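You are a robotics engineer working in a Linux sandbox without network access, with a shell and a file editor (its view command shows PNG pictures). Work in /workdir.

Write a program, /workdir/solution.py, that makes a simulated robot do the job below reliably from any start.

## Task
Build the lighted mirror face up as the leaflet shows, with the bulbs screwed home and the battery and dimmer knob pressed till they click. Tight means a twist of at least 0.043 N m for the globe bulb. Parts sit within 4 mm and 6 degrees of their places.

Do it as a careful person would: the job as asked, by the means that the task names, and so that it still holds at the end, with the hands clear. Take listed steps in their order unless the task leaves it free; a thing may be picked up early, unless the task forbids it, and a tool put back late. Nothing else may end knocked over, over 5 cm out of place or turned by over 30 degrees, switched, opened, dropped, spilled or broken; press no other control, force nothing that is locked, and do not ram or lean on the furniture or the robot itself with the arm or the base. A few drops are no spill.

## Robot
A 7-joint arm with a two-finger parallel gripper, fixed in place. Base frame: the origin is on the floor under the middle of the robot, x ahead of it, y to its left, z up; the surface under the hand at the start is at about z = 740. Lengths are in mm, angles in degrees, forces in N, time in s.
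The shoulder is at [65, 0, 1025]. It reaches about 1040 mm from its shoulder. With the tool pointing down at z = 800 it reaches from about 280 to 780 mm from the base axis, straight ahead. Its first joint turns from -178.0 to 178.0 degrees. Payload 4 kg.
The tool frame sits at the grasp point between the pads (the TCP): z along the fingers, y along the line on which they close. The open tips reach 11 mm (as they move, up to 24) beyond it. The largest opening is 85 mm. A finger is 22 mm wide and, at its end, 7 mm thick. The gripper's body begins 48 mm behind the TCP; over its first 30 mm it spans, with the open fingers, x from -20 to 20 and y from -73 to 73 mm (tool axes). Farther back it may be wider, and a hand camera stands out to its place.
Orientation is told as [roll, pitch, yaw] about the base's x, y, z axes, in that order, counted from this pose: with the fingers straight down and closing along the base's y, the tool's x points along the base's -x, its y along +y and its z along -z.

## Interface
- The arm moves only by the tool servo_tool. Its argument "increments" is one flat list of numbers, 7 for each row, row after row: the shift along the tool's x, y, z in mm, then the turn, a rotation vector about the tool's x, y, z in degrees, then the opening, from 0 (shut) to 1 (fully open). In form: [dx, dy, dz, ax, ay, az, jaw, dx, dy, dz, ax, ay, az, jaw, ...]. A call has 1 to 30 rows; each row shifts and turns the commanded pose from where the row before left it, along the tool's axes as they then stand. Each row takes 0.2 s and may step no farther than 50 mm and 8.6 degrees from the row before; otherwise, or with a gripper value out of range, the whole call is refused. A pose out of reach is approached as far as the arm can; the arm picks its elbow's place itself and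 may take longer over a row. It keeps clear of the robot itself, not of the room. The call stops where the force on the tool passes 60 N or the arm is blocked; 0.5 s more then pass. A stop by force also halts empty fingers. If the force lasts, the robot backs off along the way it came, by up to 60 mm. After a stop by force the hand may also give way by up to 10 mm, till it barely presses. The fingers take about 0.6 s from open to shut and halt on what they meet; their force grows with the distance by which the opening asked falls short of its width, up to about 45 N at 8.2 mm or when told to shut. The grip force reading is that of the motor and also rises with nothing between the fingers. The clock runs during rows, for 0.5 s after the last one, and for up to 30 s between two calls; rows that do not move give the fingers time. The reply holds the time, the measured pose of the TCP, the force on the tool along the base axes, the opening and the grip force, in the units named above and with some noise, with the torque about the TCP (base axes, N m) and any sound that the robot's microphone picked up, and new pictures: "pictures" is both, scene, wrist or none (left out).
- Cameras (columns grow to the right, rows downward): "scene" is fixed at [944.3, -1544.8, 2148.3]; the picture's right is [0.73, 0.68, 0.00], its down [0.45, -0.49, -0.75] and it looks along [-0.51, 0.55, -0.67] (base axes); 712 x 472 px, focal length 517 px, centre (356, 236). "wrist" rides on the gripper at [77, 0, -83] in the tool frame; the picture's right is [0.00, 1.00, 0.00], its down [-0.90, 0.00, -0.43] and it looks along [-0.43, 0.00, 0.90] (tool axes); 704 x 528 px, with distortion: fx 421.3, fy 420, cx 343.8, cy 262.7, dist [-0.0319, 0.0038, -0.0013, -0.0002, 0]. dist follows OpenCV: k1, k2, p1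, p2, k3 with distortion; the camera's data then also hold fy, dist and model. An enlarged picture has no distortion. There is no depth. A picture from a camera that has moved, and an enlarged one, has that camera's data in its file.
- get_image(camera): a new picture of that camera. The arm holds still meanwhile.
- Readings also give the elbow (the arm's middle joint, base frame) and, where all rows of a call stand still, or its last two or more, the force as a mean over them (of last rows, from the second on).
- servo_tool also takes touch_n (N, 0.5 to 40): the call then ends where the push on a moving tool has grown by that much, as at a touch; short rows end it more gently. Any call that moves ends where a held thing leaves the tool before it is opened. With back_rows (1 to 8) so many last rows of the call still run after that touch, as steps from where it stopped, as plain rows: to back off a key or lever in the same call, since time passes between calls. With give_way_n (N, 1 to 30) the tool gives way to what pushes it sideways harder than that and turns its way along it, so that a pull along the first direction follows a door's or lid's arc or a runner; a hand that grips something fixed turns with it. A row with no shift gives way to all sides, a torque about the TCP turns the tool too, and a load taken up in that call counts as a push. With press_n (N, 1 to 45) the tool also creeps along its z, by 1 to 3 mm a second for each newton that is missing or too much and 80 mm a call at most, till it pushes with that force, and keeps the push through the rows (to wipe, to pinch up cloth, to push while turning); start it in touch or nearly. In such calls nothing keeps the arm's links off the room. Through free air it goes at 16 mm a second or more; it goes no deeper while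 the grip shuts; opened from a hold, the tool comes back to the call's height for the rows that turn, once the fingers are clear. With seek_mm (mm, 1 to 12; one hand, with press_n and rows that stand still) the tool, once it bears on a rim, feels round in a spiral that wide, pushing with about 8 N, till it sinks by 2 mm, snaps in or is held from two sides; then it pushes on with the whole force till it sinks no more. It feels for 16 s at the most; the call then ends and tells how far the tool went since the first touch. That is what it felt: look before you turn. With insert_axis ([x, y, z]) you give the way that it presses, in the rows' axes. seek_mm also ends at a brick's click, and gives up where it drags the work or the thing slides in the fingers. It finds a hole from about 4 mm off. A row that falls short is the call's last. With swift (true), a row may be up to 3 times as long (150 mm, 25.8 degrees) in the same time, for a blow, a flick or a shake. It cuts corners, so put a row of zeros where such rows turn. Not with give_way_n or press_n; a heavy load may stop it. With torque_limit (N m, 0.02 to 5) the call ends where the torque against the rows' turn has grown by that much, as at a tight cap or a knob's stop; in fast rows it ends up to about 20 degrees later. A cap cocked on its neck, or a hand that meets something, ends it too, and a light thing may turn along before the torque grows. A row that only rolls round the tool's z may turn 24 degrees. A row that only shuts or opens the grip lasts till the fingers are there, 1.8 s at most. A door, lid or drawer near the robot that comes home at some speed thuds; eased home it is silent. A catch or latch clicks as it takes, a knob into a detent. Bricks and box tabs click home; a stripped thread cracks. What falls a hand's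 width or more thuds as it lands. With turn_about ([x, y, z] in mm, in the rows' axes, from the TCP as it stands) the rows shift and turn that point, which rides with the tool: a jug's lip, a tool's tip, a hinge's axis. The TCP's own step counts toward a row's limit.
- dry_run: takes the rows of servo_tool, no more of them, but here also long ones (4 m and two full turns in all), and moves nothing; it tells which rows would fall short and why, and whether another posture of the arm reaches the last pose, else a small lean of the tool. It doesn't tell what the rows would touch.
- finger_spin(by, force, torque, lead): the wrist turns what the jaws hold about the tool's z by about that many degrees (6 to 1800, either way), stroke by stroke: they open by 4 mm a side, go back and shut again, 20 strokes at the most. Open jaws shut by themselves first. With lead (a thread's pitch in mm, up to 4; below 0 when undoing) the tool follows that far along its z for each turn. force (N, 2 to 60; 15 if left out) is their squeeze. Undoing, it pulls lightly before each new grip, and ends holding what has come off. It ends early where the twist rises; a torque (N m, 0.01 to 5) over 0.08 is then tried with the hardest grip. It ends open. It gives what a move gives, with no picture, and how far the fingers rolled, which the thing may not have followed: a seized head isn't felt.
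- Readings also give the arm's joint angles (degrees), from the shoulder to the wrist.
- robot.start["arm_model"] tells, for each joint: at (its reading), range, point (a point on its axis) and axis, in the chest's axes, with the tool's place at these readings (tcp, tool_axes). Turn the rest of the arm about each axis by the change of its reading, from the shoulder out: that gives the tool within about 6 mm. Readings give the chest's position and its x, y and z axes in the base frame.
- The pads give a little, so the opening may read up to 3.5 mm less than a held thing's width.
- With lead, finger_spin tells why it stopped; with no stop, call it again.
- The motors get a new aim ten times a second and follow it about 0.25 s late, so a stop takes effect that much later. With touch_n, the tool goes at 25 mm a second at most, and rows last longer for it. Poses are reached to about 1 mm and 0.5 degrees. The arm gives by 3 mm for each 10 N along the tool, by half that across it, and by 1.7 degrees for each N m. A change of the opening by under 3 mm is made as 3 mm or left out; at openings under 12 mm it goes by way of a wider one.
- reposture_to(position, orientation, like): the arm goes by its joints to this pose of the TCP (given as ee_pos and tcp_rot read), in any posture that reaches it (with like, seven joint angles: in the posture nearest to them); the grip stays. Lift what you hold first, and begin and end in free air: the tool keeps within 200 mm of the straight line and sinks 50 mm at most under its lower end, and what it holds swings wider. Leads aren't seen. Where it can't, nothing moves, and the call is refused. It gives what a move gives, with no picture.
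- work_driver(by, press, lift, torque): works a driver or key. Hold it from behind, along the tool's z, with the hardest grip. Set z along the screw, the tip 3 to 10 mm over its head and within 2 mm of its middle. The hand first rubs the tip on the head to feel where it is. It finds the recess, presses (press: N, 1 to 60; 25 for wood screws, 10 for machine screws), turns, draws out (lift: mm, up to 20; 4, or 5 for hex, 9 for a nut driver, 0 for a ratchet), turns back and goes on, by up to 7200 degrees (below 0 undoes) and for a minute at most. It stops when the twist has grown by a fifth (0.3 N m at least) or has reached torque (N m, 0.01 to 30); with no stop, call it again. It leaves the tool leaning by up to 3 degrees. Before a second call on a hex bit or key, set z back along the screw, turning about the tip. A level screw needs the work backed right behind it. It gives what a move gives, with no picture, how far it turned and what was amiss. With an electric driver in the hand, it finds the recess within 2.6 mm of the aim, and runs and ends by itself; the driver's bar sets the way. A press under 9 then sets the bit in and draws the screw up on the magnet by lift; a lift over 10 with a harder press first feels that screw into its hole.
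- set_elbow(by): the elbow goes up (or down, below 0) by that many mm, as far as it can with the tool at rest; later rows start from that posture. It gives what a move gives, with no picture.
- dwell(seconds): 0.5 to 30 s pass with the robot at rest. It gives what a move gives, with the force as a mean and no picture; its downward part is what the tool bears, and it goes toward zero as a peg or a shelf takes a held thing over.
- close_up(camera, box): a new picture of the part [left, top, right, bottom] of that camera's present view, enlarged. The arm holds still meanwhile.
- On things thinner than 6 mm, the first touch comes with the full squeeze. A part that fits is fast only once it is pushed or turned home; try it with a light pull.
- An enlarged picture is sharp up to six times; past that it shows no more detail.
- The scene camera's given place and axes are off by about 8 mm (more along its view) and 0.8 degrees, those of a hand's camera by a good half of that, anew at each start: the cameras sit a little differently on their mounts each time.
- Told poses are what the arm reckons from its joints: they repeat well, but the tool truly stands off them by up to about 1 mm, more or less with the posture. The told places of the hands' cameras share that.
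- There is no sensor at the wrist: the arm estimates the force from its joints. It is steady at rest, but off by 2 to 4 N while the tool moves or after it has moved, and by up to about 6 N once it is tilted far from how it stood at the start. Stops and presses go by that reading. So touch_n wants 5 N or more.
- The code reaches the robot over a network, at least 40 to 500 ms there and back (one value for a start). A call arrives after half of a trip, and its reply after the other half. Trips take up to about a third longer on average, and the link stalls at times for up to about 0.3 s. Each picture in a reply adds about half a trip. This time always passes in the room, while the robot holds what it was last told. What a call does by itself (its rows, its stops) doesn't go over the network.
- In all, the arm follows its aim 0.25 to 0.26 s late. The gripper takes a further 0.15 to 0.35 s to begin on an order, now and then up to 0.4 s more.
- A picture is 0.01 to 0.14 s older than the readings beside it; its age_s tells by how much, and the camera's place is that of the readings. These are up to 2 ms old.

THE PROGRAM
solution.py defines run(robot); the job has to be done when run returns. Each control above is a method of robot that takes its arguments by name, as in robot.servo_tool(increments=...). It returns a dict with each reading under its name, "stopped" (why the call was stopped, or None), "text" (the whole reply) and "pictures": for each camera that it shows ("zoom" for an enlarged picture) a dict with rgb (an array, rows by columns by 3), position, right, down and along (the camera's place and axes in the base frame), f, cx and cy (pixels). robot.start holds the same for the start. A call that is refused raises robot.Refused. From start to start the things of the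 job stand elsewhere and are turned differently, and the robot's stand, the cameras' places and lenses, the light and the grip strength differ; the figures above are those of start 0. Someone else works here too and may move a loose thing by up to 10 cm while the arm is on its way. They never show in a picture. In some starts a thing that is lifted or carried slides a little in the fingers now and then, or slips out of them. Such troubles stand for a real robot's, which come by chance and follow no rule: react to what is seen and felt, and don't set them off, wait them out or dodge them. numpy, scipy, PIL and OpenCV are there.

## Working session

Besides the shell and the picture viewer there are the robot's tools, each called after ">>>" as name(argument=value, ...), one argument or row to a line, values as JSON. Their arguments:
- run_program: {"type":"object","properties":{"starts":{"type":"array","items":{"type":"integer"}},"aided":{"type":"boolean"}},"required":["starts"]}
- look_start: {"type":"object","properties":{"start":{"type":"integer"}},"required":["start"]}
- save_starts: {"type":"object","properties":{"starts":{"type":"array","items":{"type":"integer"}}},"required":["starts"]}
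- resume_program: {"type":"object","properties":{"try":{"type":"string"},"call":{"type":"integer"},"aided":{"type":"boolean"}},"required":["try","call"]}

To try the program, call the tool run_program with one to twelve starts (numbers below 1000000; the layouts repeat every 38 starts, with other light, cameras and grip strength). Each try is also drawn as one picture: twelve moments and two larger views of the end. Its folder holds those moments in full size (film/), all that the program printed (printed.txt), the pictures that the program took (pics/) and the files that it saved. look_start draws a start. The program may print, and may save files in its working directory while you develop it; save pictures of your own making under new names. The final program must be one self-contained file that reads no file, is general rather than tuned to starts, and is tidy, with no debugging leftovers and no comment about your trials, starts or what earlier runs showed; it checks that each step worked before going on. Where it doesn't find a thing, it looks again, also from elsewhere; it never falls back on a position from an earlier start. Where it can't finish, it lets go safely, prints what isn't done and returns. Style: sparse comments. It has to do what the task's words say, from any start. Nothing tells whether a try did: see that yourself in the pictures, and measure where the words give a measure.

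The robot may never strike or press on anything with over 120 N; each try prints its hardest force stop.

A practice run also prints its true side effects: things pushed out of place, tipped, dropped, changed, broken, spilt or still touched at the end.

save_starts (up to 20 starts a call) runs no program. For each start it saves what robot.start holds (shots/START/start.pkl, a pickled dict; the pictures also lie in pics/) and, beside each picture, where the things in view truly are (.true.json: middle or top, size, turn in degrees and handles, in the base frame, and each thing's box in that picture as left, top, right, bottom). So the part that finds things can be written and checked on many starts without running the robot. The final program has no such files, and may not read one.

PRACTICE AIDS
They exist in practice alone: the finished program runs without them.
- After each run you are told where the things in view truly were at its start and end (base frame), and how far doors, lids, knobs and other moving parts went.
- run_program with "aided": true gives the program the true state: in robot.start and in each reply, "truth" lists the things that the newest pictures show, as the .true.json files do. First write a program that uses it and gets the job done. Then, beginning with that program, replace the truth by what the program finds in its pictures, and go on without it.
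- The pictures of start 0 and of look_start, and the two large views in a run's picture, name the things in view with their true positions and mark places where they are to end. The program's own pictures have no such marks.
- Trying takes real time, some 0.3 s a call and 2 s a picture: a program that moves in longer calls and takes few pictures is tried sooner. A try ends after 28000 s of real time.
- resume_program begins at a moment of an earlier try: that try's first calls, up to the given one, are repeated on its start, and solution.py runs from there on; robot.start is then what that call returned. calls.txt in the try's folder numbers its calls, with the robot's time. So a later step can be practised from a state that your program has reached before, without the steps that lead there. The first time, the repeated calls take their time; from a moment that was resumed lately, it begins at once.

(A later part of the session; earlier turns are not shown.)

```bash
cd /workdir && sed -n 520,990p solution.py
```

```text
    bend = np.degrees(np.arccos((FOREARM ** 2 + length ** 2 - UPPER_ARM ** 2) / (2 * FOREARM * length)))
    forearm = turn(bend * unit(np.cross(Z, span))) @ span
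    return min(room, 115 - angle(forearm, pose.R[:, 2]))


class Arm:
    def __init__(self, robot):
        self.robot, self.jaw, self.clicked = robot, 85, False
        self.note(robot.start)

    def note(self, reply):
        R = Rotation.from_euler('xyz', reply['tcp_rot'], degrees=True).as_matrix() @ np.diag([-1, 1, -1])
        self.reply, self.pose, self.width = reply, Pose(reply['ee_pos'], R), reply['grip_width']
        sounds = str(reply.get('heard'))
        if 'snap' in sounds or 'pop' in sounds:
            self.clicked = sounds.rfind('snap') > sounds.rfind('pop')
        return reply

    def rows(self, path, step, sweep, start=None):
        rows, here = [], start or self.pose
        for goal in path:
            shift, spin = goal.p - here.p, turn_of(here.R.T @ goal.R)
            n = int(max(norm(shift) / step, norm(spin) / sweep)) + 1
            rows += [[*(shift / n @ here.R @ turn(spin * k / n)), *(spin / n), self.jaw / 85] for k in range(n)]
            here = goal
        return rows

    def send(self, rows, **options):
        for i in range(0, len(rows), 30):
            reply = self.note(self.robot.servo_tool(increments=np.ravel(rows[i:i + 30]).tolist(), **options))
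            if reply['stopped'] or 'out of reach' in reply['text']:
                return False
        return True

    def move(self, *path, step=45, sweep=8, start=None, **options):
        """Go through these poses in straight lines; tells whether it got to the end."""
        return self.send(self.rows(path, step, sweep, start), **options)

    def stay(self, count=1, **options):
        return self.send([[0] * 6 + [self.jaw / 85]] * count, **options)

    @property
    def holding(self):
        return self.width > self.jaw + 1.5

    def grip(self, jaw):
        self.jaw = jaw
        self.stay()

    def reaches(self, path):
        rows = self.rows(path, 400, 45)
        if len(rows) > 30:
            return False
        try:
            return 'every row is in reach' in self.robot.dry_run(increments=np.ravel(rows).tolist())['text']
        except self.robot.Refused:
            return False

    def glides(self, goal, rise):
        """Arched paths to the goal, turning the hand one way round or the other, the likelier first."""
        (h0, tilt0), (h1, tilt1) = heading_and_tilt(self.pose.R), heading_and_tilt(goal.R)
        now = self.reply['joint angles'][6]
        now += wrap(roll(self.pose) - now)
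        ends = [roll(goal)] + [roll(goal) - np.sign(roll(goal)) * 360] * int(abs(roll(goal)) > 130)
        for end in sorted(ends, key=lambda e: abs(e) + abs(e - now) / 4):
            sweep = end - now + wrap(h1 - h0 - end + now)
            n = int(max(norm(goal.p - self.pose.p) / 70, abs(sweep) / 25, norm(tilt1 - tilt0) / 15, 3 * (rise > 0))) + 1
            yield [Pose(self.pose.p + t * (goal.p - self.pose.p) + rise * min(1, 4 * t, 4 - 4 * t) * Z,
                        turn(tilt0 + t * (tilt1 - tilt0)) @ hand(h0 + t * sweep)) for t in np.arange(1, n + 1) / n]


# ---------------------------------------------------------------- finding things

TABLE = 740
CELLS = list(product(range(-510, 600, 60), range(-210, 340, 60)))


def mat_middle(views):
    """Roughly where the teal mat lies within reach, or None."""
    for view in views:
        r, g, b = cv2.GaussianBlur(view.rgb, (0, 0), 1).astype(float).transpose(2, 0, 1)
        pixels = np.argwhere((g > 1.12 * r + 4) & (b > 0.98 * r) & (b < 1.15 * g))[:, ::-1]
        if len(pixels) > 100:
            spots = view.cast(pixels, TABLE)
            spots = spots[norm(spots[:, :2]) < 1000]
            if len(spots) > 100:
                return np.percentile(spots, (5, 95), axis=0).mean(0)


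def disc(centre, r, R=np.eye(3)):
    return np.concatenate([circle(k * r, 0 * Z, int(20 * k))[:, 0] for k in (0.3, 0.65, 1)]) @ R.T + centre


def find_housing(view, level):
    """The housing, told by its pattern of dark sockets on white."""
    below = view.cast(view.centre[None], level)[0]
    sockets = []
    for _, pose in sightings(SOCKET, view, [Pose(below + cell) for cell in grid(360, 60)], 0.4):
        body, around = view.colours(disc(pose(11 * Z), 6)), view.colours(pose(circle(19, 0 * Z)[:, 0]))
        if len(body) and len(around) and np.median(body) < 0.55 * np.median(around.min(1)):
            sockets.append(pose.p)
    sockets, model, guesses = np.array(sockets[:14]), np.c_[SOCKETS, np.zeros(6)], []
    for (a, b), (m, n) in product(combinations(sockets, 2), product(model, model)):
        if abs(norm(b - a) / max(norm(n - m), 1) - 1) < 0.08:
            R = turn((bearing(b - a) - bearing(n - m)) * Z)
            pose = Pose((a + b - R @ (m + n)) / 2, R)
            misses = norm(pose(model)[:, None] - sockets).min(1)
            if (misses < 9).sum() >= 4 and R[:, 1] @ (pose.p - SHOULDER) > 0:
                guesses.append((np.minimum(misses, 9).sum(), pose))
    for _, pose in sorted(guesses, key=lambda g: g[0])[:3]:
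        housing = Thing(HOUSING, pose)
        if fit(housing, [view], 10, (1, 1, 3), reach=6) > 0.5:
            return housing


def find_large(shape, views, hint, reach, yaws, others):
    """The best match of a large outline around `hint`, with its agreement."""
    views = sorted(views, key=lambda view: -len(shown(Thing(shape, hint), view)))[:6]
    shifts, best = grid(30, 2), (-1, hint)
    for cell, yaw in product(grid(reach, 60), yaws):
        place = Pose(hint.p + cell, turn(yaw * Z) @ hint.R)
        scores = scan(Thing(shape, place), views, shifts)
        best = max(best, (scores.max(), place.moved(shifts[scores.argmax()])), key=lambda b: b[0])
    thing = Thing(shape, best[1])
    fit(thing, views, 4, 1, others, reach=4)
    return thing, agreement(thing, views, others, 0.8)


def coloured_like(shape, pose, view):
    """Bulbs are evenly light, the knob is evenly dark, the battery is blue, and a ring is none of these."""
    spots = {KNOB: disc(8 * Z, 9), BATTERY: np.r_[disc((27, 0, 8), 6), disc((-27, 0, 8), 6)]}.get(shape, disc(0, 13))
    colours = view.colours(pose(spots))
    if len(colours) < 10:
        return False
    typical, (dim, bright) = np.median(colours, 0), np.percentile(colours.mean(1), (15, 85))
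    light = dim > max(100, 0.65 * bright) and typical.min() > 0.6 * typical.max()
    dark = bright < min(170, 1.6 * dim + 8) and typical.min() > 0.5 * typical.max()
    return {BULB: light, KNOB: dark, BATTERY: blue(typical), RING: not light}[shape]


def blue(rgb):
    return (rgb[..., 2] > 1.3 * rgb[..., 0] + 5) & (rgb[..., 2] > 1.13 * rgb[..., 1] + 3)


def guesses(shape, view, frame, cells):
    """Scored poses at which one picture suggests this kind of part, on a floor 6 mm above `frame` or on `frame` itself."""
    if shape is BATTERY:
        mask = cv2.morphologyEx(blue(cv2.blur(view.rgb, (3, 3))).astype(np.uint8), cv2.MORPH_CLOSE, np.ones((5, 5)))
        blobs, _ = cv2.findContours(cv2.dilate(mask * view.clear, np.ones((3, 3))), cv2.RETR_EXTERNAL, cv2.CHAIN_APPROX_NONE)
        for blob in filter(lambda b: cv2.contourArea(b) > 150, blobs):
            middle, sides, yaw = cv2.minAreaRect(view.cast(blob[:, 0], frame.p[2] + 20)[:, :2].astype(np.float32))
            if min(sides) > 20 and max(sides) < 110:
                yield sides[0] * sides[1], Pose((*middle, frame.p[2] + 13), turn((yaw + 90 * (sides[1] > sides[0])) * Z))
    else:
        places = [frame @ Pose((*cell, 31 if shape is BULB else 12)) for cell in cells]
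        yield from sightings(GLOBE if shape is BULB else shape, view, places, 0.55)


def best_views(thing, views, others):
    views = [view for view in views if view.frames(thing.pose.p, 10)]
    return sorted(views, key=lambda v: -len(shown(thing, v, others)) * v.scale(thing.pose.p))[:4]


def neck_score(bulb, views):
    """Evidence for the neck where it sticks out beside the globe: edges around it, the globe's colour within."""
    total = 0
    for view in views:
        eye = bulb.pose.local(view.pose.p)
        curve = np.concatenate([BULB.edges[::2], BULB.solids[1].silhouette(eye)])
        curve = curve[norm(np.cross(curve[:, 0], unit(eye))) > 20]
        uv, normals = view.trace(bulb.pose, curve)
        total += (view.grain[view.pixel(uv)] @ np.conj((normals @ [1, 1j]) ** 2)).real
        rim = unit(curve[:, 0] - np.outer(curve[:, 0] @ unit(eye), unit(eye))) * 16.5
        inner, outer = (view.pixel(view.project(bulb.pose(points))) for points in (rim, curve[:, 0] * (0.8, 0.8, 0.97)))
        change = norm(view.rgb[inner].astype(float) - view.rgb[outer]) / (norm(view.rgb[inner].astype(float)) + 30)
        total -= (np.clip(4 * change - 0.3, 0, 1) * view.clear[outer]).sum()
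    return total


def cap_score(bulb, views):
    """Evidence for the cap: the picture is busy wherever it would show."""
    cap, total = np.concatenate([circle(4.5, -z * Z, 8)[:, 0] for z in range(24, 35, 2)]), 0
    for view in views:
        eye = unit(bulb.pose.local(view.pose.p))
        pixels = view.pixel(view.project(bulb.pose(cap[(norm(np.cross(cap, eye)) > 22) | (cap @ eye > 0)])))
        slope = norm(view.sharp[pixels].astype(float))
        total += ((slope ** 2 / (slope ** 2 + 0.025 ** 2) - 0.4) * view.clear[pixels]).sum()
    return total


def evidence(thing, views, others, slack=0.25):
    return (support(thing, views, others, slack) - 0.3).sum()


def best_fit(shape, poses, views, others, reach):
    """Slide the shape from each of these poses onto the edges; the one that ends up best."""
    shifts, tries = grid(reach, 1), [Thing(shape, pose) for pose in poses]
    for attempt in tries:
        attempt.pose = attempt.pose.moved(shifts[(scan(attempt, views, shifts, others) - 0.003 * norm(shifts)).argmax()])
    tries = sorted(tries, key=lambda t: -evidence(t, views, others, 1))[:2]
    for attempt in tries:
        spin = 0.5 if shape in (GLOBE, BULB) and attempt.pose.R[2, 2] > 0.99 else 6
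        fit(attempt, views, 2, (spin, spin, 6 if shape is BATTERY else 0.01), others)
    best = max(tries, key=lambda t: evidence(t, views, others))
    if shape in (GLOBE, BULB):
        return best.pose
    level = Thing(shape, Pose(best.pose.p, turn(bearing(best.pose.R[:, 0]) * Z)))
    fit(level, views, 2, (0.01, 0.01, 2 if shape is BATTERY else 0.01), others)
    return (level if evidence(level, views, others) > 0.85 * evidence(best, views, others) else best).pose


def refine(thing, views, others, reach, depth):
    """Fit a small part that is within about `reach` mm sideways and `depth` mm in height of its pose."""
    others, poses = [t for t in others if t is not thing], [thing.pose.moved(z * Z) for z in range(-depth, depth + 1, 3)]
    if thing.shape is BULB:
        centre, reach = best_fit(GLOBE, [Pose(pose.p) for pose in poses], views, others, reach).p, 5
        poses = [Pose(centre + z * Z, R) for R in bulb_turns(centre, views, others) for z in (0, -4)]
    thing.pose = best_fit(thing.shape, poses, views, others, reach)
    return confirmed(thing, views, others)


def bulb_turns(centre, views, others):
    """The likeliest ways for a bulb to point, given the centre of its globe."""
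    for thing in others:
        if thing.shape is TRAY and norm(np.add(TRAY_HOLES, 22 * Z) - thing.pose.local(centre)).min() < 7:
            return [np.eye(3)]
    bulbs = [Thing(BULB, Pose(centre, turn(a * Z) @ turn(tilt * Y))) for tilt in (68, 98, 145, 165) for a in range(0, 360, 8)]
    bulbs.sort(key=lambda b: -neck_score(b, views) - cap_score(b, views) / 2)
    cap_up, lying = [b.pose.R for b in bulbs[:3] if b.pose.R[2, 2] < -0.5], [b for b in bulbs if b.pose.R[2, 2] > -0.5][:8]
    way = bearing(max(lying, key=lambda b: evidence(b, views, others, 0.6)).pose.R[:, 2])
    return cap_up + [turn(way * Z) @ turn(tilt * Y) for tilt in (68, 84, 100, 120)]


def confirmed(thing, views, others):
    score = agreement(thing, views, others)
    return score * (score > 0.42) * any(coloured_like(thing.shape, thing.pose, view) for view in views)


def find_small(shape, views, floors, known):
    """Parts of this kind that are not among the known things, the clearest first."""
    found, hints = [], [(*g, view) for view in views for floor in floors for g in guesses(shape, view, *floor)]
    for _, pose, view in sorted(hints, key=lambda hint: -hint[0]):
        others = known + [thing for _, thing in found]
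        ray = np.linspace(pose.p, view.pose.p, 60)
        if coloured_like(shape, pose, view) and all(
                norm(ray - t.pose.p).min() > 17 if t.shape in KIT else t.distance(ray[1:]).min() > 0 for t in others):
            thing = Thing(shape, pose)
            score = refine(thing, best_views(thing, views, others), others, 14, 15 if shape is BULB else 3)
            if score and all((t.shape is TRAY or thing.gap(t) > -5) and norm(t.pose.p - thing.pose.p) > 24 for t in others):
                found.append((score, thing))
    return [thing for _, thing in sorted(found, key=lambda f: -f[0])]

# ---------------------------------------------------------------- moving and looking about the bench

SURVEY = [(-300, -20), (-190, -150), (10, -150), (190, -130), (380, -130), (400, 110), (220, 130)]
OUTSKIRTS = [(-30, 140), (-270, 150), (-480, 100), (-480, -150), (540, -130), (540, 100), (450, 280), (280, 290)]


class Bench:
    def __init__(self, robot):
        self.robot, self.arm = robot, Arm(robot)
        self.camera = Camera(self.arm.pose.inverse() @ camera_pose(robot.start['pictures']['wrist']))
        self.things, self.loose, self.built, self.held = [], [], [], None
        self.table, self.dropped, self.blocked, self.failed_grips = TABLE, False, [], set()

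    def but(self, *excluded):
        return [thing for thing in self.things if thing not in excluded]

    def gaps(self, poses, width, things, load=None):
        """For each tool pose, the least distance of the hand and its load from these things and the table."""
        spheres = gripper(width)
        if load:
            spheres = np.r_[spheres, np.c_[load.pose(load.shape.spheres[:, :3]), load.shape.spheres[:, 3]]]
        points = np.array([pose(spheres[:, :3]) for pose in poses])
        least = (points[..., 2] - spheres[:, 3]).min(1) - self.table
        for thing in things:
            near = norm(points - thing.pose.p) < thing.shape.size + spheres[:, 3] + 40
            distances = np.full(near.shape, np.inf)
            distances[near] = thing.distance(points[near])
            least = np.minimum(least, (distances - spheres[:, 3]).min(1))
        return least

    def route(self, goal, then=()):
        """A clear path to the goal from which the poses `then` are in reach too, or None."""
        width = max(self.arm.width, self.arm.jaw)
        needed = min(25, self.gaps([self.arm.pose, goal], width, self.things, self.held).min() - 3)
        for rise in (0, 50, 110, 180):
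            for path in self.arm.glides(goal, rise):
                halves = [Pose((a.p + b.p) / 2, b.R) for a, b in zip([self.arm.pose, *path], path)]
                if self.gaps(path + halves, width, self.things, self.held).min() > needed:
                    if self.arm.reaches([*path, *then]):
                        return path

    def travel(self, *goals):
        """Go to the first of these poses that has a clear path."""
        for goal in goals:
            path = self.route(goal)
            if path:
                return self.follow(*path)
        raise Trouble('no clear path')

    def follow(self, *path, **options):
        if not self.arm.move(*path, **options):
            raise Trouble(self.arm.reply['stopped'] or 'a pose was out of reach')

    def snap(self):
        return View(self.robot.get_image(camera='wrist')['pictures']['wrist'], self.camera, self.arm.width)

    def aimed(self, spot, R, distance, rise=0.12):
        """The tool pose with these axes whose camera sees the spot a little above the picture's middle."""
        mount = self.camera.mount
        return Pose(spot - R @ (mount.p + distance * mount.R @ (0, -rise, 1)), R)

    def roomy(self, poses):
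        return [p for p in poses if ease(p) > 3 and self.gaps([p], 85, self.things, self.held)[0] > 25]

    def look(self, spot, distance, swivel=0, lean=25):
        """A picture of the spot from above, or None if there is no place to take it from."""
        out = bearing(spot - SHOULDER)
        poses = [self.aimed(spot, hand(out + swivel, lean + more, out), distance * farther)
                 for farther in (1, 1.2) for more in (0, 10, 20, -12, 30)]
        for pose in self.roomy(poses)[:3]:
            path = self.route(pose)
            if path:
                self.follow(*path)
                return self.snap()

    def close_looks(self, spot, thing):
        """Two pictures, from side by side, of a small thing at this spot."""
        out = bearing(spot - SHOULDER)
        around = disc(spot + 8 * Z, 16)
        for distance, swivel, lean in product((210, 260, 330), (0, -50, 50), (15, 28, 40, 52, 2)):
            middle = self.aimed(spot, hand(out + swivel, lean, out), distance)
            pair = sorted([middle.moved(s * 0.21 * distance * middle.R[:, 1]) for s in (1, -1)],
                          key=lambda p: norm(p.p - self.arm.pose.p))
            sight = np.concatenate([np.linspace(around, p(self.camera.mount.p), 24)[2:] for p in pair])
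            if len(self.roomy(pair)) < 2 or any(t.distance(sight).min() < 0 for t in self.things if t is not thing):
                continue
            path = self.route(pair[0], pair[1:])
            if path:
                self.follow(*path)
                first = self.snap()
                self.follow(pair[1])
                return [first, self.snap()]
        raise Trouble(f'no view of the {thing.shape.name}')

    def seek_housing(self):
        pictures = self.robot.start['pictures']
        guess = mat_middle([View(pictures[name], self.camera, 85) for name in ('scene', 'wrist')])
        spots = [r * toward(a) + TABLE * Z for a in range(-150, 180, 25) for r in (450, 680)]
        guess = self.arm.pose.p * (1, 1, 0) + TABLE * Z if guess is None else guess
        for spot in [guess, *sorted(spots, key=lambda s: norm(s - guess))]:
            view = self.look(spot, 400)
            housing = view and find_housing(view, TABLE + 46)
            if housing:
                return housing, view
        raise Trouble('the housing was not found')

    def explore(self):
        """Find the housing, calibrate the camera on it, and map what stands around it."""
        self.housing, first = self.seek_housing()
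        self.housing.pose.R = turn(bearing(self.housing.pose.R[:, 0]) * Z)
        self.things, self.loose = [self.housing], []
        views = [self.look(self.housing.pose.p, *how) for how in ((300, 80, 12), (290, 20, 35), (280, -30, 0), (300, -85, 20))]
        views = [first, *filter(None, views)]
        for reach in (9, 4, 2):
            score = fit(self.housing, views, 10, (0.01, 0.01, 3), reach=reach, free_camera=True)
        if abs(self.housing.pose.p[2] - 46 - TABLE) < 3:
            self.housing.pose.p[2] = TABLE + 46
            for reach in (4, 2):
                score = fit(self.housing, views, (2, 2, 0.01), (0.01, 0.01, 1), reach=reach, free_camera=True)
        if score < 0.5 or len(views) < 4:
            raise Trouble('the camera could not be calibrated')
        self.camera.doubt, self.table = 0.6, self.housing.pose.p[2] - 46
        for view in views:
            view.mask_fingers(self.camera.doubt)
        self.frame = Pose(self.housing.pose.p * (1, 1, 0) + self.table * Z, self.housing.pose.R)
        self.things.append(Thing(LEAFLET, self.frame @ Pose((0, 140, 0), turn(60 * X))))
        views += self.survey(SURVEY)
        self.things.pop()
        self.tray = self.locate(TRAY, views, (255, 35, 21), 0, (-2, 0, 2))
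        self.things.append(Thing(BOARD, self.tray.pose))
        self.locate(LEAFLET, views, (-20, 160, 3), 60, range(-12, 13, 2))
        self.pane = self.locate(PANE, views, (-295, -25, 33), 0, range(-4, 5, 2))
        self.take_stock([first, *views[-len(SURVEY):]])
        for shape in KIT:
            while self.missing(shape) and self.search(shape, self.arm.pose.p, 1):
                pass

    def stock(self, shape):
        return [thing for thing in self.loose if thing.shape is shape]

    def missing(self, shape):
        return KIT[shape] - sum(thing.shape is shape for thing in [*self.things, self.held] if thing)

    def forget(self, thing):
        self.things.remove(thing)
        self.loose.remove(thing)

    def take_stock(self, views):
        """Bring the loose parts up to date with these pictures."""
        floors = [(self.frame, CELLS)]
        if self.dropped:
            floors += [(top.pose.moved(-6 * Z), grid(120, 60)[:, :2]) for top in (self.housing, self.pane)]
        for thing in list(self.loose):
            plain = [v for v in views if len(shown(thing, v, self.things)) > 0.8 * len(thing.outline(v.pose.p))]
            if plain and support(thing, plain, self.things, 1.5).mean() < 0.45:
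                self.forget(thing)
        for shape in filter(self.missing, KIT):
            found = find_small(shape, views, floors, self.things)[:self.missing(shape)]
            self.things += found
            self.loose += found

    def search(self, shape, near, rounds):
        """Look around, from `near` outward, until one more part of this kind is known; tells whether it is."""
        near, wanted, views = self.frame.local(near)[:2], len(self.stock(shape)) + 1, []
        for swivel in (25, -45, 70)[:rounds]:
            for spot in sorted([near, near + (0, 50), *SURVEY, *OUTSKIRTS], key=lambda s: norm(s - near)):
                views = views[-1:] + self.survey([spot], swivel)
                self.take_stock(views)
                if len(self.stock(shape)) >= wanted:
                    return True
        return False

    def track(self, host, views, load=None, spin=0.01):
        """Follow a small shift of the housing or tray; tells whether it was seen."""
        parts, shifts = self.built * (host is self.housing), grid(5, 0.5)
        others, whole = [*self.but(host, *parts), *filter(None, [load])], Assembly(host, parts)
        whole.pose = whole.pose.moved(shifts[scan(whole, views, shifts, others).argmax()])
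        score = fit(whole, views, (1, 1, 0.01), (0.01, 0.01, spin), others, reach=1.2)
        if score < 0.35:
            return False
        self.displace(host, whole.pose)
        firm = Assembly(host, [part for part in parts if part.shape is BULB])
        score = fit(firm, views, (0.7, 0.7, 0.01), 0.01, others + [part for part in parts if part.shape is not BULB], reach=1.2)
        self.displace(host, firm.pose)
        return True

    def displace(self, host, pose):
        change, host.pose = pose @ host.pose.inverse(), pose
        for part in self.built * (host is self.housing):
            part.pose = change @ part.pose

    def overviews(self, thing, distance):
        looks = [self.look(thing.pose((x, -30, 0)), distance, swivel) for x, swivel in ((35, -20), (-35, 20))]
        if not any(looks):
            raise Trouble(f'no view of the {thing.shape.name}')
        return list(filter(None, looks))

    def refind(self, host):
        """Measure the housing or tray from above, wherever it has got to."""
        views = self.overviews(host, 360)
        if not self.track(host, views, spin=1):
            top = self.pane if host is self.housing and self.pane in self.built else host
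            seen, score = find_large(top.shape, views, top.pose, 120, range(-30, 31, 3), [])
            if score > 0.4:
                self.displace(host, Pose((*seen.pose.p[:2], host.pose.p[2]), turn(bearing(seen.pose.R[:, 0]) * Z)))
            if not self.track(host, self.overviews(host, 300), spin=1):
                raise Trouble(f'the {host.shape.name} was not found again')

    def survey(self, spots, swivel=0):
        return list(filter(None, [self.look(self.frame((*spot, 0)), 365, swivel) for spot in spots]))

    def level(self, thing, z, views):
        """Fit a flat thing that is known to lie level at this height."""
        thing.pose = Pose((*thing.pose.p[:2], z), turn(bearing(thing.pose.R[:, 0]) * Z))
        fit(thing, views, (2, 2, 0.01), (0.01, 0.01, 1), self.things)

    def locate(self, shape, views, usual, slope, yaws):
        """Find a large thing, first near where it belongs beside the housing, then with new pictures farther around."""
        hint = self.frame @ Pose(usual, turn(slope * X))
```

```bash
cd /workdir && sed -n 990,1340p solution.py
```

```text
        hint = self.frame @ Pose(usual, turn(slope * X))
        for reach in (60, 180):
            thing, score = find_large(shape, views, hint, reach, yaws, self.things)
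            if score > 0.4:
                if not slope:
                    self.level(thing, hint.p[2], views)
                self.things.append(thing)
                return thing
            views = views + self.survey([np.add(usual[:2], d) for d in ((-90, -40), (90, -40))], 30)
        raise Trouble(f'the {shape.name} was not found')



# ---------------------------------------------------------------- picking up and putting down

# Width between the pads, and how far the TCP stays behind the part's origin.
GRIPS = {BATTERY: (45, 17.5), RING: (35, 20), KNOB: (26, 20), BULB: (37.6, 9)}
STANDOFF, HOVER = 45, 28
CUP, CUP_HEIGHT = 22, 39.4


class Hold:
    """A way to hold a part: the tool's pose in the part's frame, with the pads closing along the part's y."""

    def __init__(self, width, height, lean, side, cost, level=0):
        R = hand(side, lean)
        self.tool, self.width, self.cost = Pose(level * Z - height * R[:, 2], R), width, cost


def holds(shape, leans, sides=(0, 180), ups=(0, 2.5)):
    width, height = GRIPS[shape]
    return [Hold(width, height + up, lean, side, lean / 6 + up / 2 + 2 * (shape is BULB and side == 0 and lean > 0))
            for lean in leans for side in sides for up in ups + (6,) * (shape is BULB)]


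def any_holds(shape):
    return holds(shape, (0, 22, 45, 68, 90, 112) if shape is BULB else (0, 12, 24, 36))


def askew_holds(leans):
    """Holds on a bulb's globe in which the pads don't close square to its axis."""
    ways = [(lean, side, abs(toward(lean)[1] * toward(side)[1])) for lean, side in product(leans, range(0, 360, 14))]
    return [Hold(GRIPS[BULB][0], height, lean, side, height / 3 + 12 * askew)
            for lean, side, askew in ways for height in (11, 17) if 0.1 < askew < 0.48]


def cap_holds():
    return [Hold(13.4, height, lean, side, 20, -37) for height, lean, side in product((15, 19), (68, 90), (0, 180))]


def spun(shape, pose):
    """The poses in which the part looks the same."""
    return [pose @ Pose(R=turn(a * Z)) for a in range(0, 360, 180 if shape is BATTERY else 15)]


def strain(tool):
    """A cost for poses near the arm's limits."""
    return max(0, 18 - ease(tool)) / 3 + max(0, abs(roll(tool)) - 100) / 15 + angle(tool.R[:, 2], -Z) / 25


def alike(a, b):
    return norm(a.p - b.p) < 12 and norm(turn_of(a.R.T @ b.R)) < 10


def reachable(*tools):
    return all(ease(tool) > 0 for tool in tools) and abs(roll(tools[0])) < 165


class Handler(Bench):
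    def landings(self, shape, tool_in_part, width, goals, things):
        """The tool poses that bring the part to one of these goals, with their costs, the best first."""
        tools = [(pose @ tool_in_part, goal) for goal in goals for pose in spun(shape, goal)]
        tools = [(tool, goal) for tool, goal in tools if tool.R[2, 2] < -0.3 and reachable(tool, tool.moved((HOVER + 10) * Z))]
        if not tools:
            return []
        gaps = self.gaps([tool.moved(4 * Z) for tool, _ in tools], width + 9, things)
        return sorted([(strain(tool) - min(gap, 16) / 3, tool, goal) for (tool, goal), gap in zip(tools, gaps) if gap > 1],
                      key=lambda landing: landing[0])

    def approaches(self, thing, hold, things):
        """The tool poses and openings from which the part can be taken this way, with their costs."""
        tools = [pose @ hold.tool for pose in spun(thing.shape, thing.pose)]
        tools = [tool for tool in tools if tool.R[2, 2] < -0.4 and reachable(tool, tool.back(STANDOFF), tool.moved(STANDOFF * Z))]
        found = []
        for spare in (15, 8) if tools else ():
            jaw = hold.width + spare
            lowest = np.minimum(self.gaps(tools, hold.width, things), self.gaps(tools, jaw, [*things, thing]))
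            beside = np.min([self.gaps([tool.back(d).moved(4 * Z) for tool in tools], jaw, things) for d in (0, 14, 30)], 0)
            found += [(hold.cost + strain(tool) - min(gap, 7) - spare / 5, tool, jaw)
                      for tool, low, gap in zip(tools, lowest, beside) if low > 0.7 and gap > 1.5]
        return found

    def plans(self, thing, ways, goals, things=None):
        """Grasps that can bring the part to one of these goals: (cost, hold, tool pose, opening), the best first."""
        things, found = [t for t in things or self.things if t is not thing], []
        for hold in ways:
            approaches = self.approaches(thing, hold, things)
            landings = approaches and self.landings(thing.shape, hold.tool, hold.width, goals, things)
            found += [(cost + landings[0][0], hold, tool, jaw) for cost, tool, jaw in approaches if landings]
        return sorted(found, key=lambda plan: plan[0])

    def inspect(self, thing):
        """Measure a loose part anew from close by."""
        views = self.close_looks(thing.pose.p, thing)
        if not refine(thing, views, self.things, 16, 6):
            self.forget(thing)
            self.take_stock(views)
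            raise Trouble(f'the {thing.shape.name} is not where it was')
        self.take_stock(views)

    def pick(self, thing, plans):
        """Take the part by the first of these plans that has a clear path; tells whether one has."""
        tried = []
        for _, hold, tool, jaw in plans:
            if len(tried) < 8 and not any(alike(tool, other) for other in tried + self.blocked):
                path = self.route(tool.back(STANDOFF), [tool])
                if path:
                    self.arm.jaw = jaw
                    self.follow(*path)
                    self.grasp(thing, hold, tool)
                    return True
                tried.append(tool)
        return False

    def grasp(self, thing, hold, tool):
        view, planned = self.snap(), tool @ hold.tool.inverse()
        seen, spin = Thing(thing.shape, planned), {BATTERY: (0.5, 0.5, 2), BULB: (1, 1, 0.01)}.get(thing.shape, (0.3, 0.3, 0.01))
        score = fit(seen, [view], (2, 2, 0.7), spin, self.but(thing), reach=3)
        if score < 0.45 or norm(seen.pose.p - planned.p) > 4:
            self.inspect(thing)
            raise Trouble(f'the {thing.shape.name} has moved')
        tool = seen.pose @ hold.tool
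        self.follow(tool.back(28))
        self.arm.move(tool, step=5, touch_n=8)
        if norm(self.arm.pose.p - tool.p) > 3:
            self.blocked.append(tool)
            self.back_off()
            self.inspect(thing)
            raise Trouble(f'the fingers were stopped on their way to the {thing.shape.name}')
        self.held = Thing(thing.shape, self.arm.pose.inverse() @ seen.pose)
        self.held.pose.p[1] = 0
        self.forget(thing)
        self.arm.grip(hold.width - 6.5)
        if abs(self.arm.width - hold.width) > 3:
            self.release()
            raise Trouble(f'the {thing.shape.name} was not gripped')
        self.carry(self.arm.pose.moved(STANDOFF * Z), step=15)

    def carry(self, *path, **options):
        self.follow(*path, **options)
        if not self.arm.holding:
            raise Trouble(f'the {self.held.shape.name} slipped out')

    def back_off(self, distance=STANDOFF):
        self.arm.move(self.arm.pose.back(distance), step=15)

    def release(self, spare=10):
        """Let go; returns the part at the pose in which it was left."""
        thing, self.held = Thing(self.held.shape, self.arm.pose @ self.held.pose), None
        if self.gaps([self.arm.pose], self.arm.width, self.things) < 2:
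            self.arm.move(self.arm.pose.moved(3 * Z))
        self.arm.grip(self.arm.width + spare)
        self.back_off()
        return thing

    def see_held(self, view):
        """Measure how the part sits between the pads; returns it in the base frame."""
        shape, expected = self.held.shape, view.tool @ self.held.pose
        slides = grid(10, 1)[:, (0, 2, 1)] @ view.tool.R.T
        slide = slides[(scan(Thing(shape, expected), [view], slides) - 0.01 * norm(slides)).argmax()]
        stayed, slid = Thing(shape, expected), Thing(shape, expected.moved(slide))
        loose = 2 if shape is BULB else 0.5
        scores = (fit(stayed, [view], (0.7, 0.5, 0.7), (loose, 1.5, 0.5), reach=1.5),
                  fit(slid, [view], (3, 0.5, 3), (loose, 6, 0.5), reach=3) - 0.08)
        best = (stayed, slid)[np.argmax(scores)]
        if max(scores) > 0.35:
            self.held.pose = view.tool.inverse() @ best.pose
        return Thing(shape, view.tool @ self.held.pose)

    def bring(self, goals, height):
        """Carry the part to `height` over the handiest of these goals; returns that goal, spun to suit the hand."""
        for _, tool, goal in self.can_land(goals)[:12]:
            hover = tool.moved(height * Z)
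            lookouts = [self.aimed(goal.p - 12 * Z, tool.R, distance, 0.35) for distance in (175, 205)]
            lookouts = [pose for pose in lookouts if ease(pose) > 0 and self.gaps([pose], self.arm.width, self.things, self.held) > 15]
            first = [*lookouts, hover.moved(20 * Z)][0]
            path = self.route(first, [hover, tool])
            if path:
                self.carry(*path)
                return tool @ self.held.pose
        raise Trouble(f'no way to put the {self.held.shape.name} in its place')

    def insert(self, host, seats, depth):
        """Lower the held part into one of these seats on `host`, which it enters `depth` mm before it rests."""
        def above(height):
            return (host.pose @ seat).moved(height * Z) @ self.held.pose.inverse()

        for _ in range(3):
            seat = host.pose.inverse() @ self.bring([host.pose @ seat for seat in seats], depth + HOVER)
            views = [self.snap()]
            self.track(host, views, self.see_held(views[0]))
            if not self.arm.reaches([above(depth + HOVER), above(0)]):
                continue
            self.carry(above(depth + HOVER))
            views.append(self.snap())
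            if not self.track(host, views, self.see_held(views[1])):
                self.refind(host)
                continue
            self.carry(above(depth + 14), step=10)
            short = np.clip(5 - self.gaps([above(0)], self.arm.width, self.things)[0], 0, depth / 3)
            around = [1.5 * toward(bearing(self.arm.pose.R[:, 0]) + a) for a in (180, 0, 120, 300, 240, 60)]
            for offset in (0 * Z, *around, 0 * Z):
                self.carry(above(depth + 5).moved(offset), step=5)
                self.arm.move(above(short - 1).moved(offset), step=3, touch_n=7)
                if self.arm.pose.p[2] < above(short + depth / 4).p[2]:
                    break
            if self.arm.holding and self.arm.pose.p[2] > above(depth / 2).p[2]:
                self.arm.stay(10, press_n=9, seek_mm=3, insert_axis=(-Z @ self.arm.pose.R).tolist())
            off = self.arm.pose.p - above(0).p
            if self.arm.holding and off[2] < depth / 2 and norm(off[:2]) < 3.5:
                return
            self.carry(self.arm.pose.moved(HOVER * Z), step=10)
        raise Trouble(f'the {self.held.shape.name} did not go in')

    def cups(self, bulb):
        """Tool poses that set the fingertips on a bulb's globe, with the directions in which they can then slide it."""
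        out, leans = bearing(bulb.pose.p - SHOULDER), [(0, 0), (10, 0), *product((20, 30, 40), (0, 40, -40, 52, -52))]
        for heading, (lean, swivel) in product(bearing(self.tray.pose.R[:, 0]) + np.arange(0, 360, 5), leans):
            tool = Pose(bulb.pose.p, hand(heading, lean, out + swivel)).back(CUP_HEIGHT)
            if abs(tool.R[2, 1]) < 0.4 and reachable(tool) and self.gaps([tool], CUP, self.but(bulb)) > 2.5:
                for side, skew in product((0, 180), (0, 24, -24)):
                    yield lean / 2 + abs(skew) + strain(tool), tool, toward(bearing(tool.R[:, 1]) + side + skew)

    def drags(self, bulb):
        """Ways to slide a bulb to where it can be taken: (tool pose, shift), the best first."""
        others, found = self.but(bulb), []
        least = [min(bulb.gap(thing), 2) - 1.5 for thing in others]
        for cost, tool, along in self.cups(bulb):
            for shift in np.outer(range(10, 160, 10), along):
                moved, poses = Thing(BULB, bulb.pose.moved(shift)), [tool.moved(shift), tool.moved(shift).back(STANDOFF)]
                blocked = any(moved.gap(thing) < gap for thing, gap in zip(others, least))
                if blocked or not reachable(*poses) or self.gaps(poses, CUP, others).min() < 2.5:
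                    break
                room = min(thing.distance(moved.pose.p + 25 * Z) for thing in others if thing.shape is not BOARD)
                found.append((cost + norm(shift) / 8 - min(room, 60), tool, shift))
        for ways in (any_holds(BULB), askew_holds((20, 35, 50, 68, 90))):
            useless = []
            for _, tool, shift in sorted(found, key=lambda drag: drag[0]):
                if all(norm(shift - other) > 9 for other in useless):
                    if self.plans(Thing(BULB, bulb.pose.moved(shift)), ways, self.free_spots(BULB), others):
                        yield tool, shift
                    else:
                        useless.append(shift)

    def drag(self, bulb):
        for tool, shift in islice(self.drags(bulb), 6):
            path = self.route(tool.back(STANDOFF), [tool, tool.moved(shift)])
            if path:
                self.arm.jaw = CUP
                self.follow(*path)
                self.follow(tool.back(8), step=15)
                self.arm.move(tool.back(-3), step=2, touch_n=5)
                pressing = self.arm.pose.back(-2)
                self.arm.move(pressing, pressing.moved(shift), step=4, touch_n=18)
                bulb.pose = bulb.pose.moved((self.arm.pose.p - tool.p) * (1, 1, 0))
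                self.arm.move(self.arm.pose.back(6), step=2)
                self.back_off()
                self.inspect(bulb)
                return bulb

    def free_holes(self):
        seats = [Pose(np.add(hole, 22 * Z)) for hole in TRAY_HOLES]
        return [seat for seat in seats if all(t.distance(self.tray.pose(seat.p[None])) > 24 for t in self.loose)]

    def free_spots(self, shape, anyhow=False):
        """Resting poses on open stretches of the mat; a bulb's globe faces the robot unless any way will do."""
        spots = self.frame([(u, v, 25) for u in range(190, 400, 20) for v in range(-140, -60, 20)])
        room = np.min([t.distance(spots) for t in [self.tray, *self.loose]], 0)
        spots = spots[np.argsort(norm(spots - SHOULDER) / 40 - np.minimum(room, 70))[:3]]
        if shape is not BULB:
            return [Pose(spot - 11 * Z, self.frame.R) for spot in spots]
        ways = product(range(0, 360, 45), (68, 98)) if anyhow else product((-40, 0, 40), [68])
        return [Pose(spot, turn((bearing(SHOULDER - spot) + way) * Z) @ turn(tilt * Y)) for way, tilt in ways for spot in spots]

    def can_land(self, goals):
        return self.landings(self.held.shape, self.held.pose.inverse(), self.arm.width, goals, self.things)

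    def lay_down(self):
        spots = self.free_spots(self.held.shape)
        goal = self.bring(spots if self.can_land(spots) else self.free_spots(self.held.shape, anyhow=True), HOVER)
        self.see_held(self.snap())
        tool = goal @ self.held.pose.inverse()
        self.carry(tool.moved(8 * Z), step=20)
        self.arm.move(tool.moved(-1.5 * Z), step=3, touch_n=5)
        return self.leave()

    def stand_in_tray(self):
        self.insert(self.tray, self.free_holes(), 13)
        return self.leave()

    def leave(self):
        thing = self.release()
        self.things.append(thing)
        self.loose.append(thing)
        self.inspect(thing)
        return thing


# ---------------------------------------------------------------- building the mirror

TORQUE, PITCH = 0.08, 2.8
SNAP_FITS = BATTERY, KNOB


class Seat:
    """A part's place: the height of its origin when home, when merely put in, and as it first meets the housing."""

    def __init__(self, shape, at, home, rest, entry, leans):
        self.shape, self.leans, self.travel, self.depth = shape, leans, rest - home, entry - rest
        self.home, self.rest = Pose((*at, home)), Pose((*at, rest))
        self.part = Thing(shape, None)


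def flat(yaw, dip):
    """Tool axes in the pane's frame: the pads above and below it, the fingers along y turned by `yaw` and dipped."""
    along = toward(90 - yaw)
    return turn(-dip * X) @ np.c_[np.cross(-Z, along), -Z, along]


def at_edge(x, yaw, dip, above, depth=0):
    """A tool pose at the pane's lower front edge."""
    R = flat(yaw, dip)
    return Pose((x, -110, -PANE_THICKNESS) + R @ (0, -above, depth), R)


def tipped(pose, y, degrees):
    """The pane's pose with its front raised about the line across its underside at y."""
    pivot = Pose((0, y, -PANE_THICKNESS))
    return pose @ pivot @ Pose(R=turn(-degrees * X)) @ pivot.inverse()


def stroke(centre, heading, lean, sweep):
    """Leaning tool poses that turn a globe clockwise about the vertical."""
    return [Pose(centre - (sweep - a) * PITCH / 360 * Z, hand(heading + a, lean, heading + a)).back(GRIPS[BULB][1])
            for a in np.linspace(sweep, -sweep, 13)]


def rolled(a, b):
    """How far the hand turns clockwise from pose a to pose b."""
    return wrap(bearing(a.R[:, 1]) - bearing(b.R[:, 1]))
```

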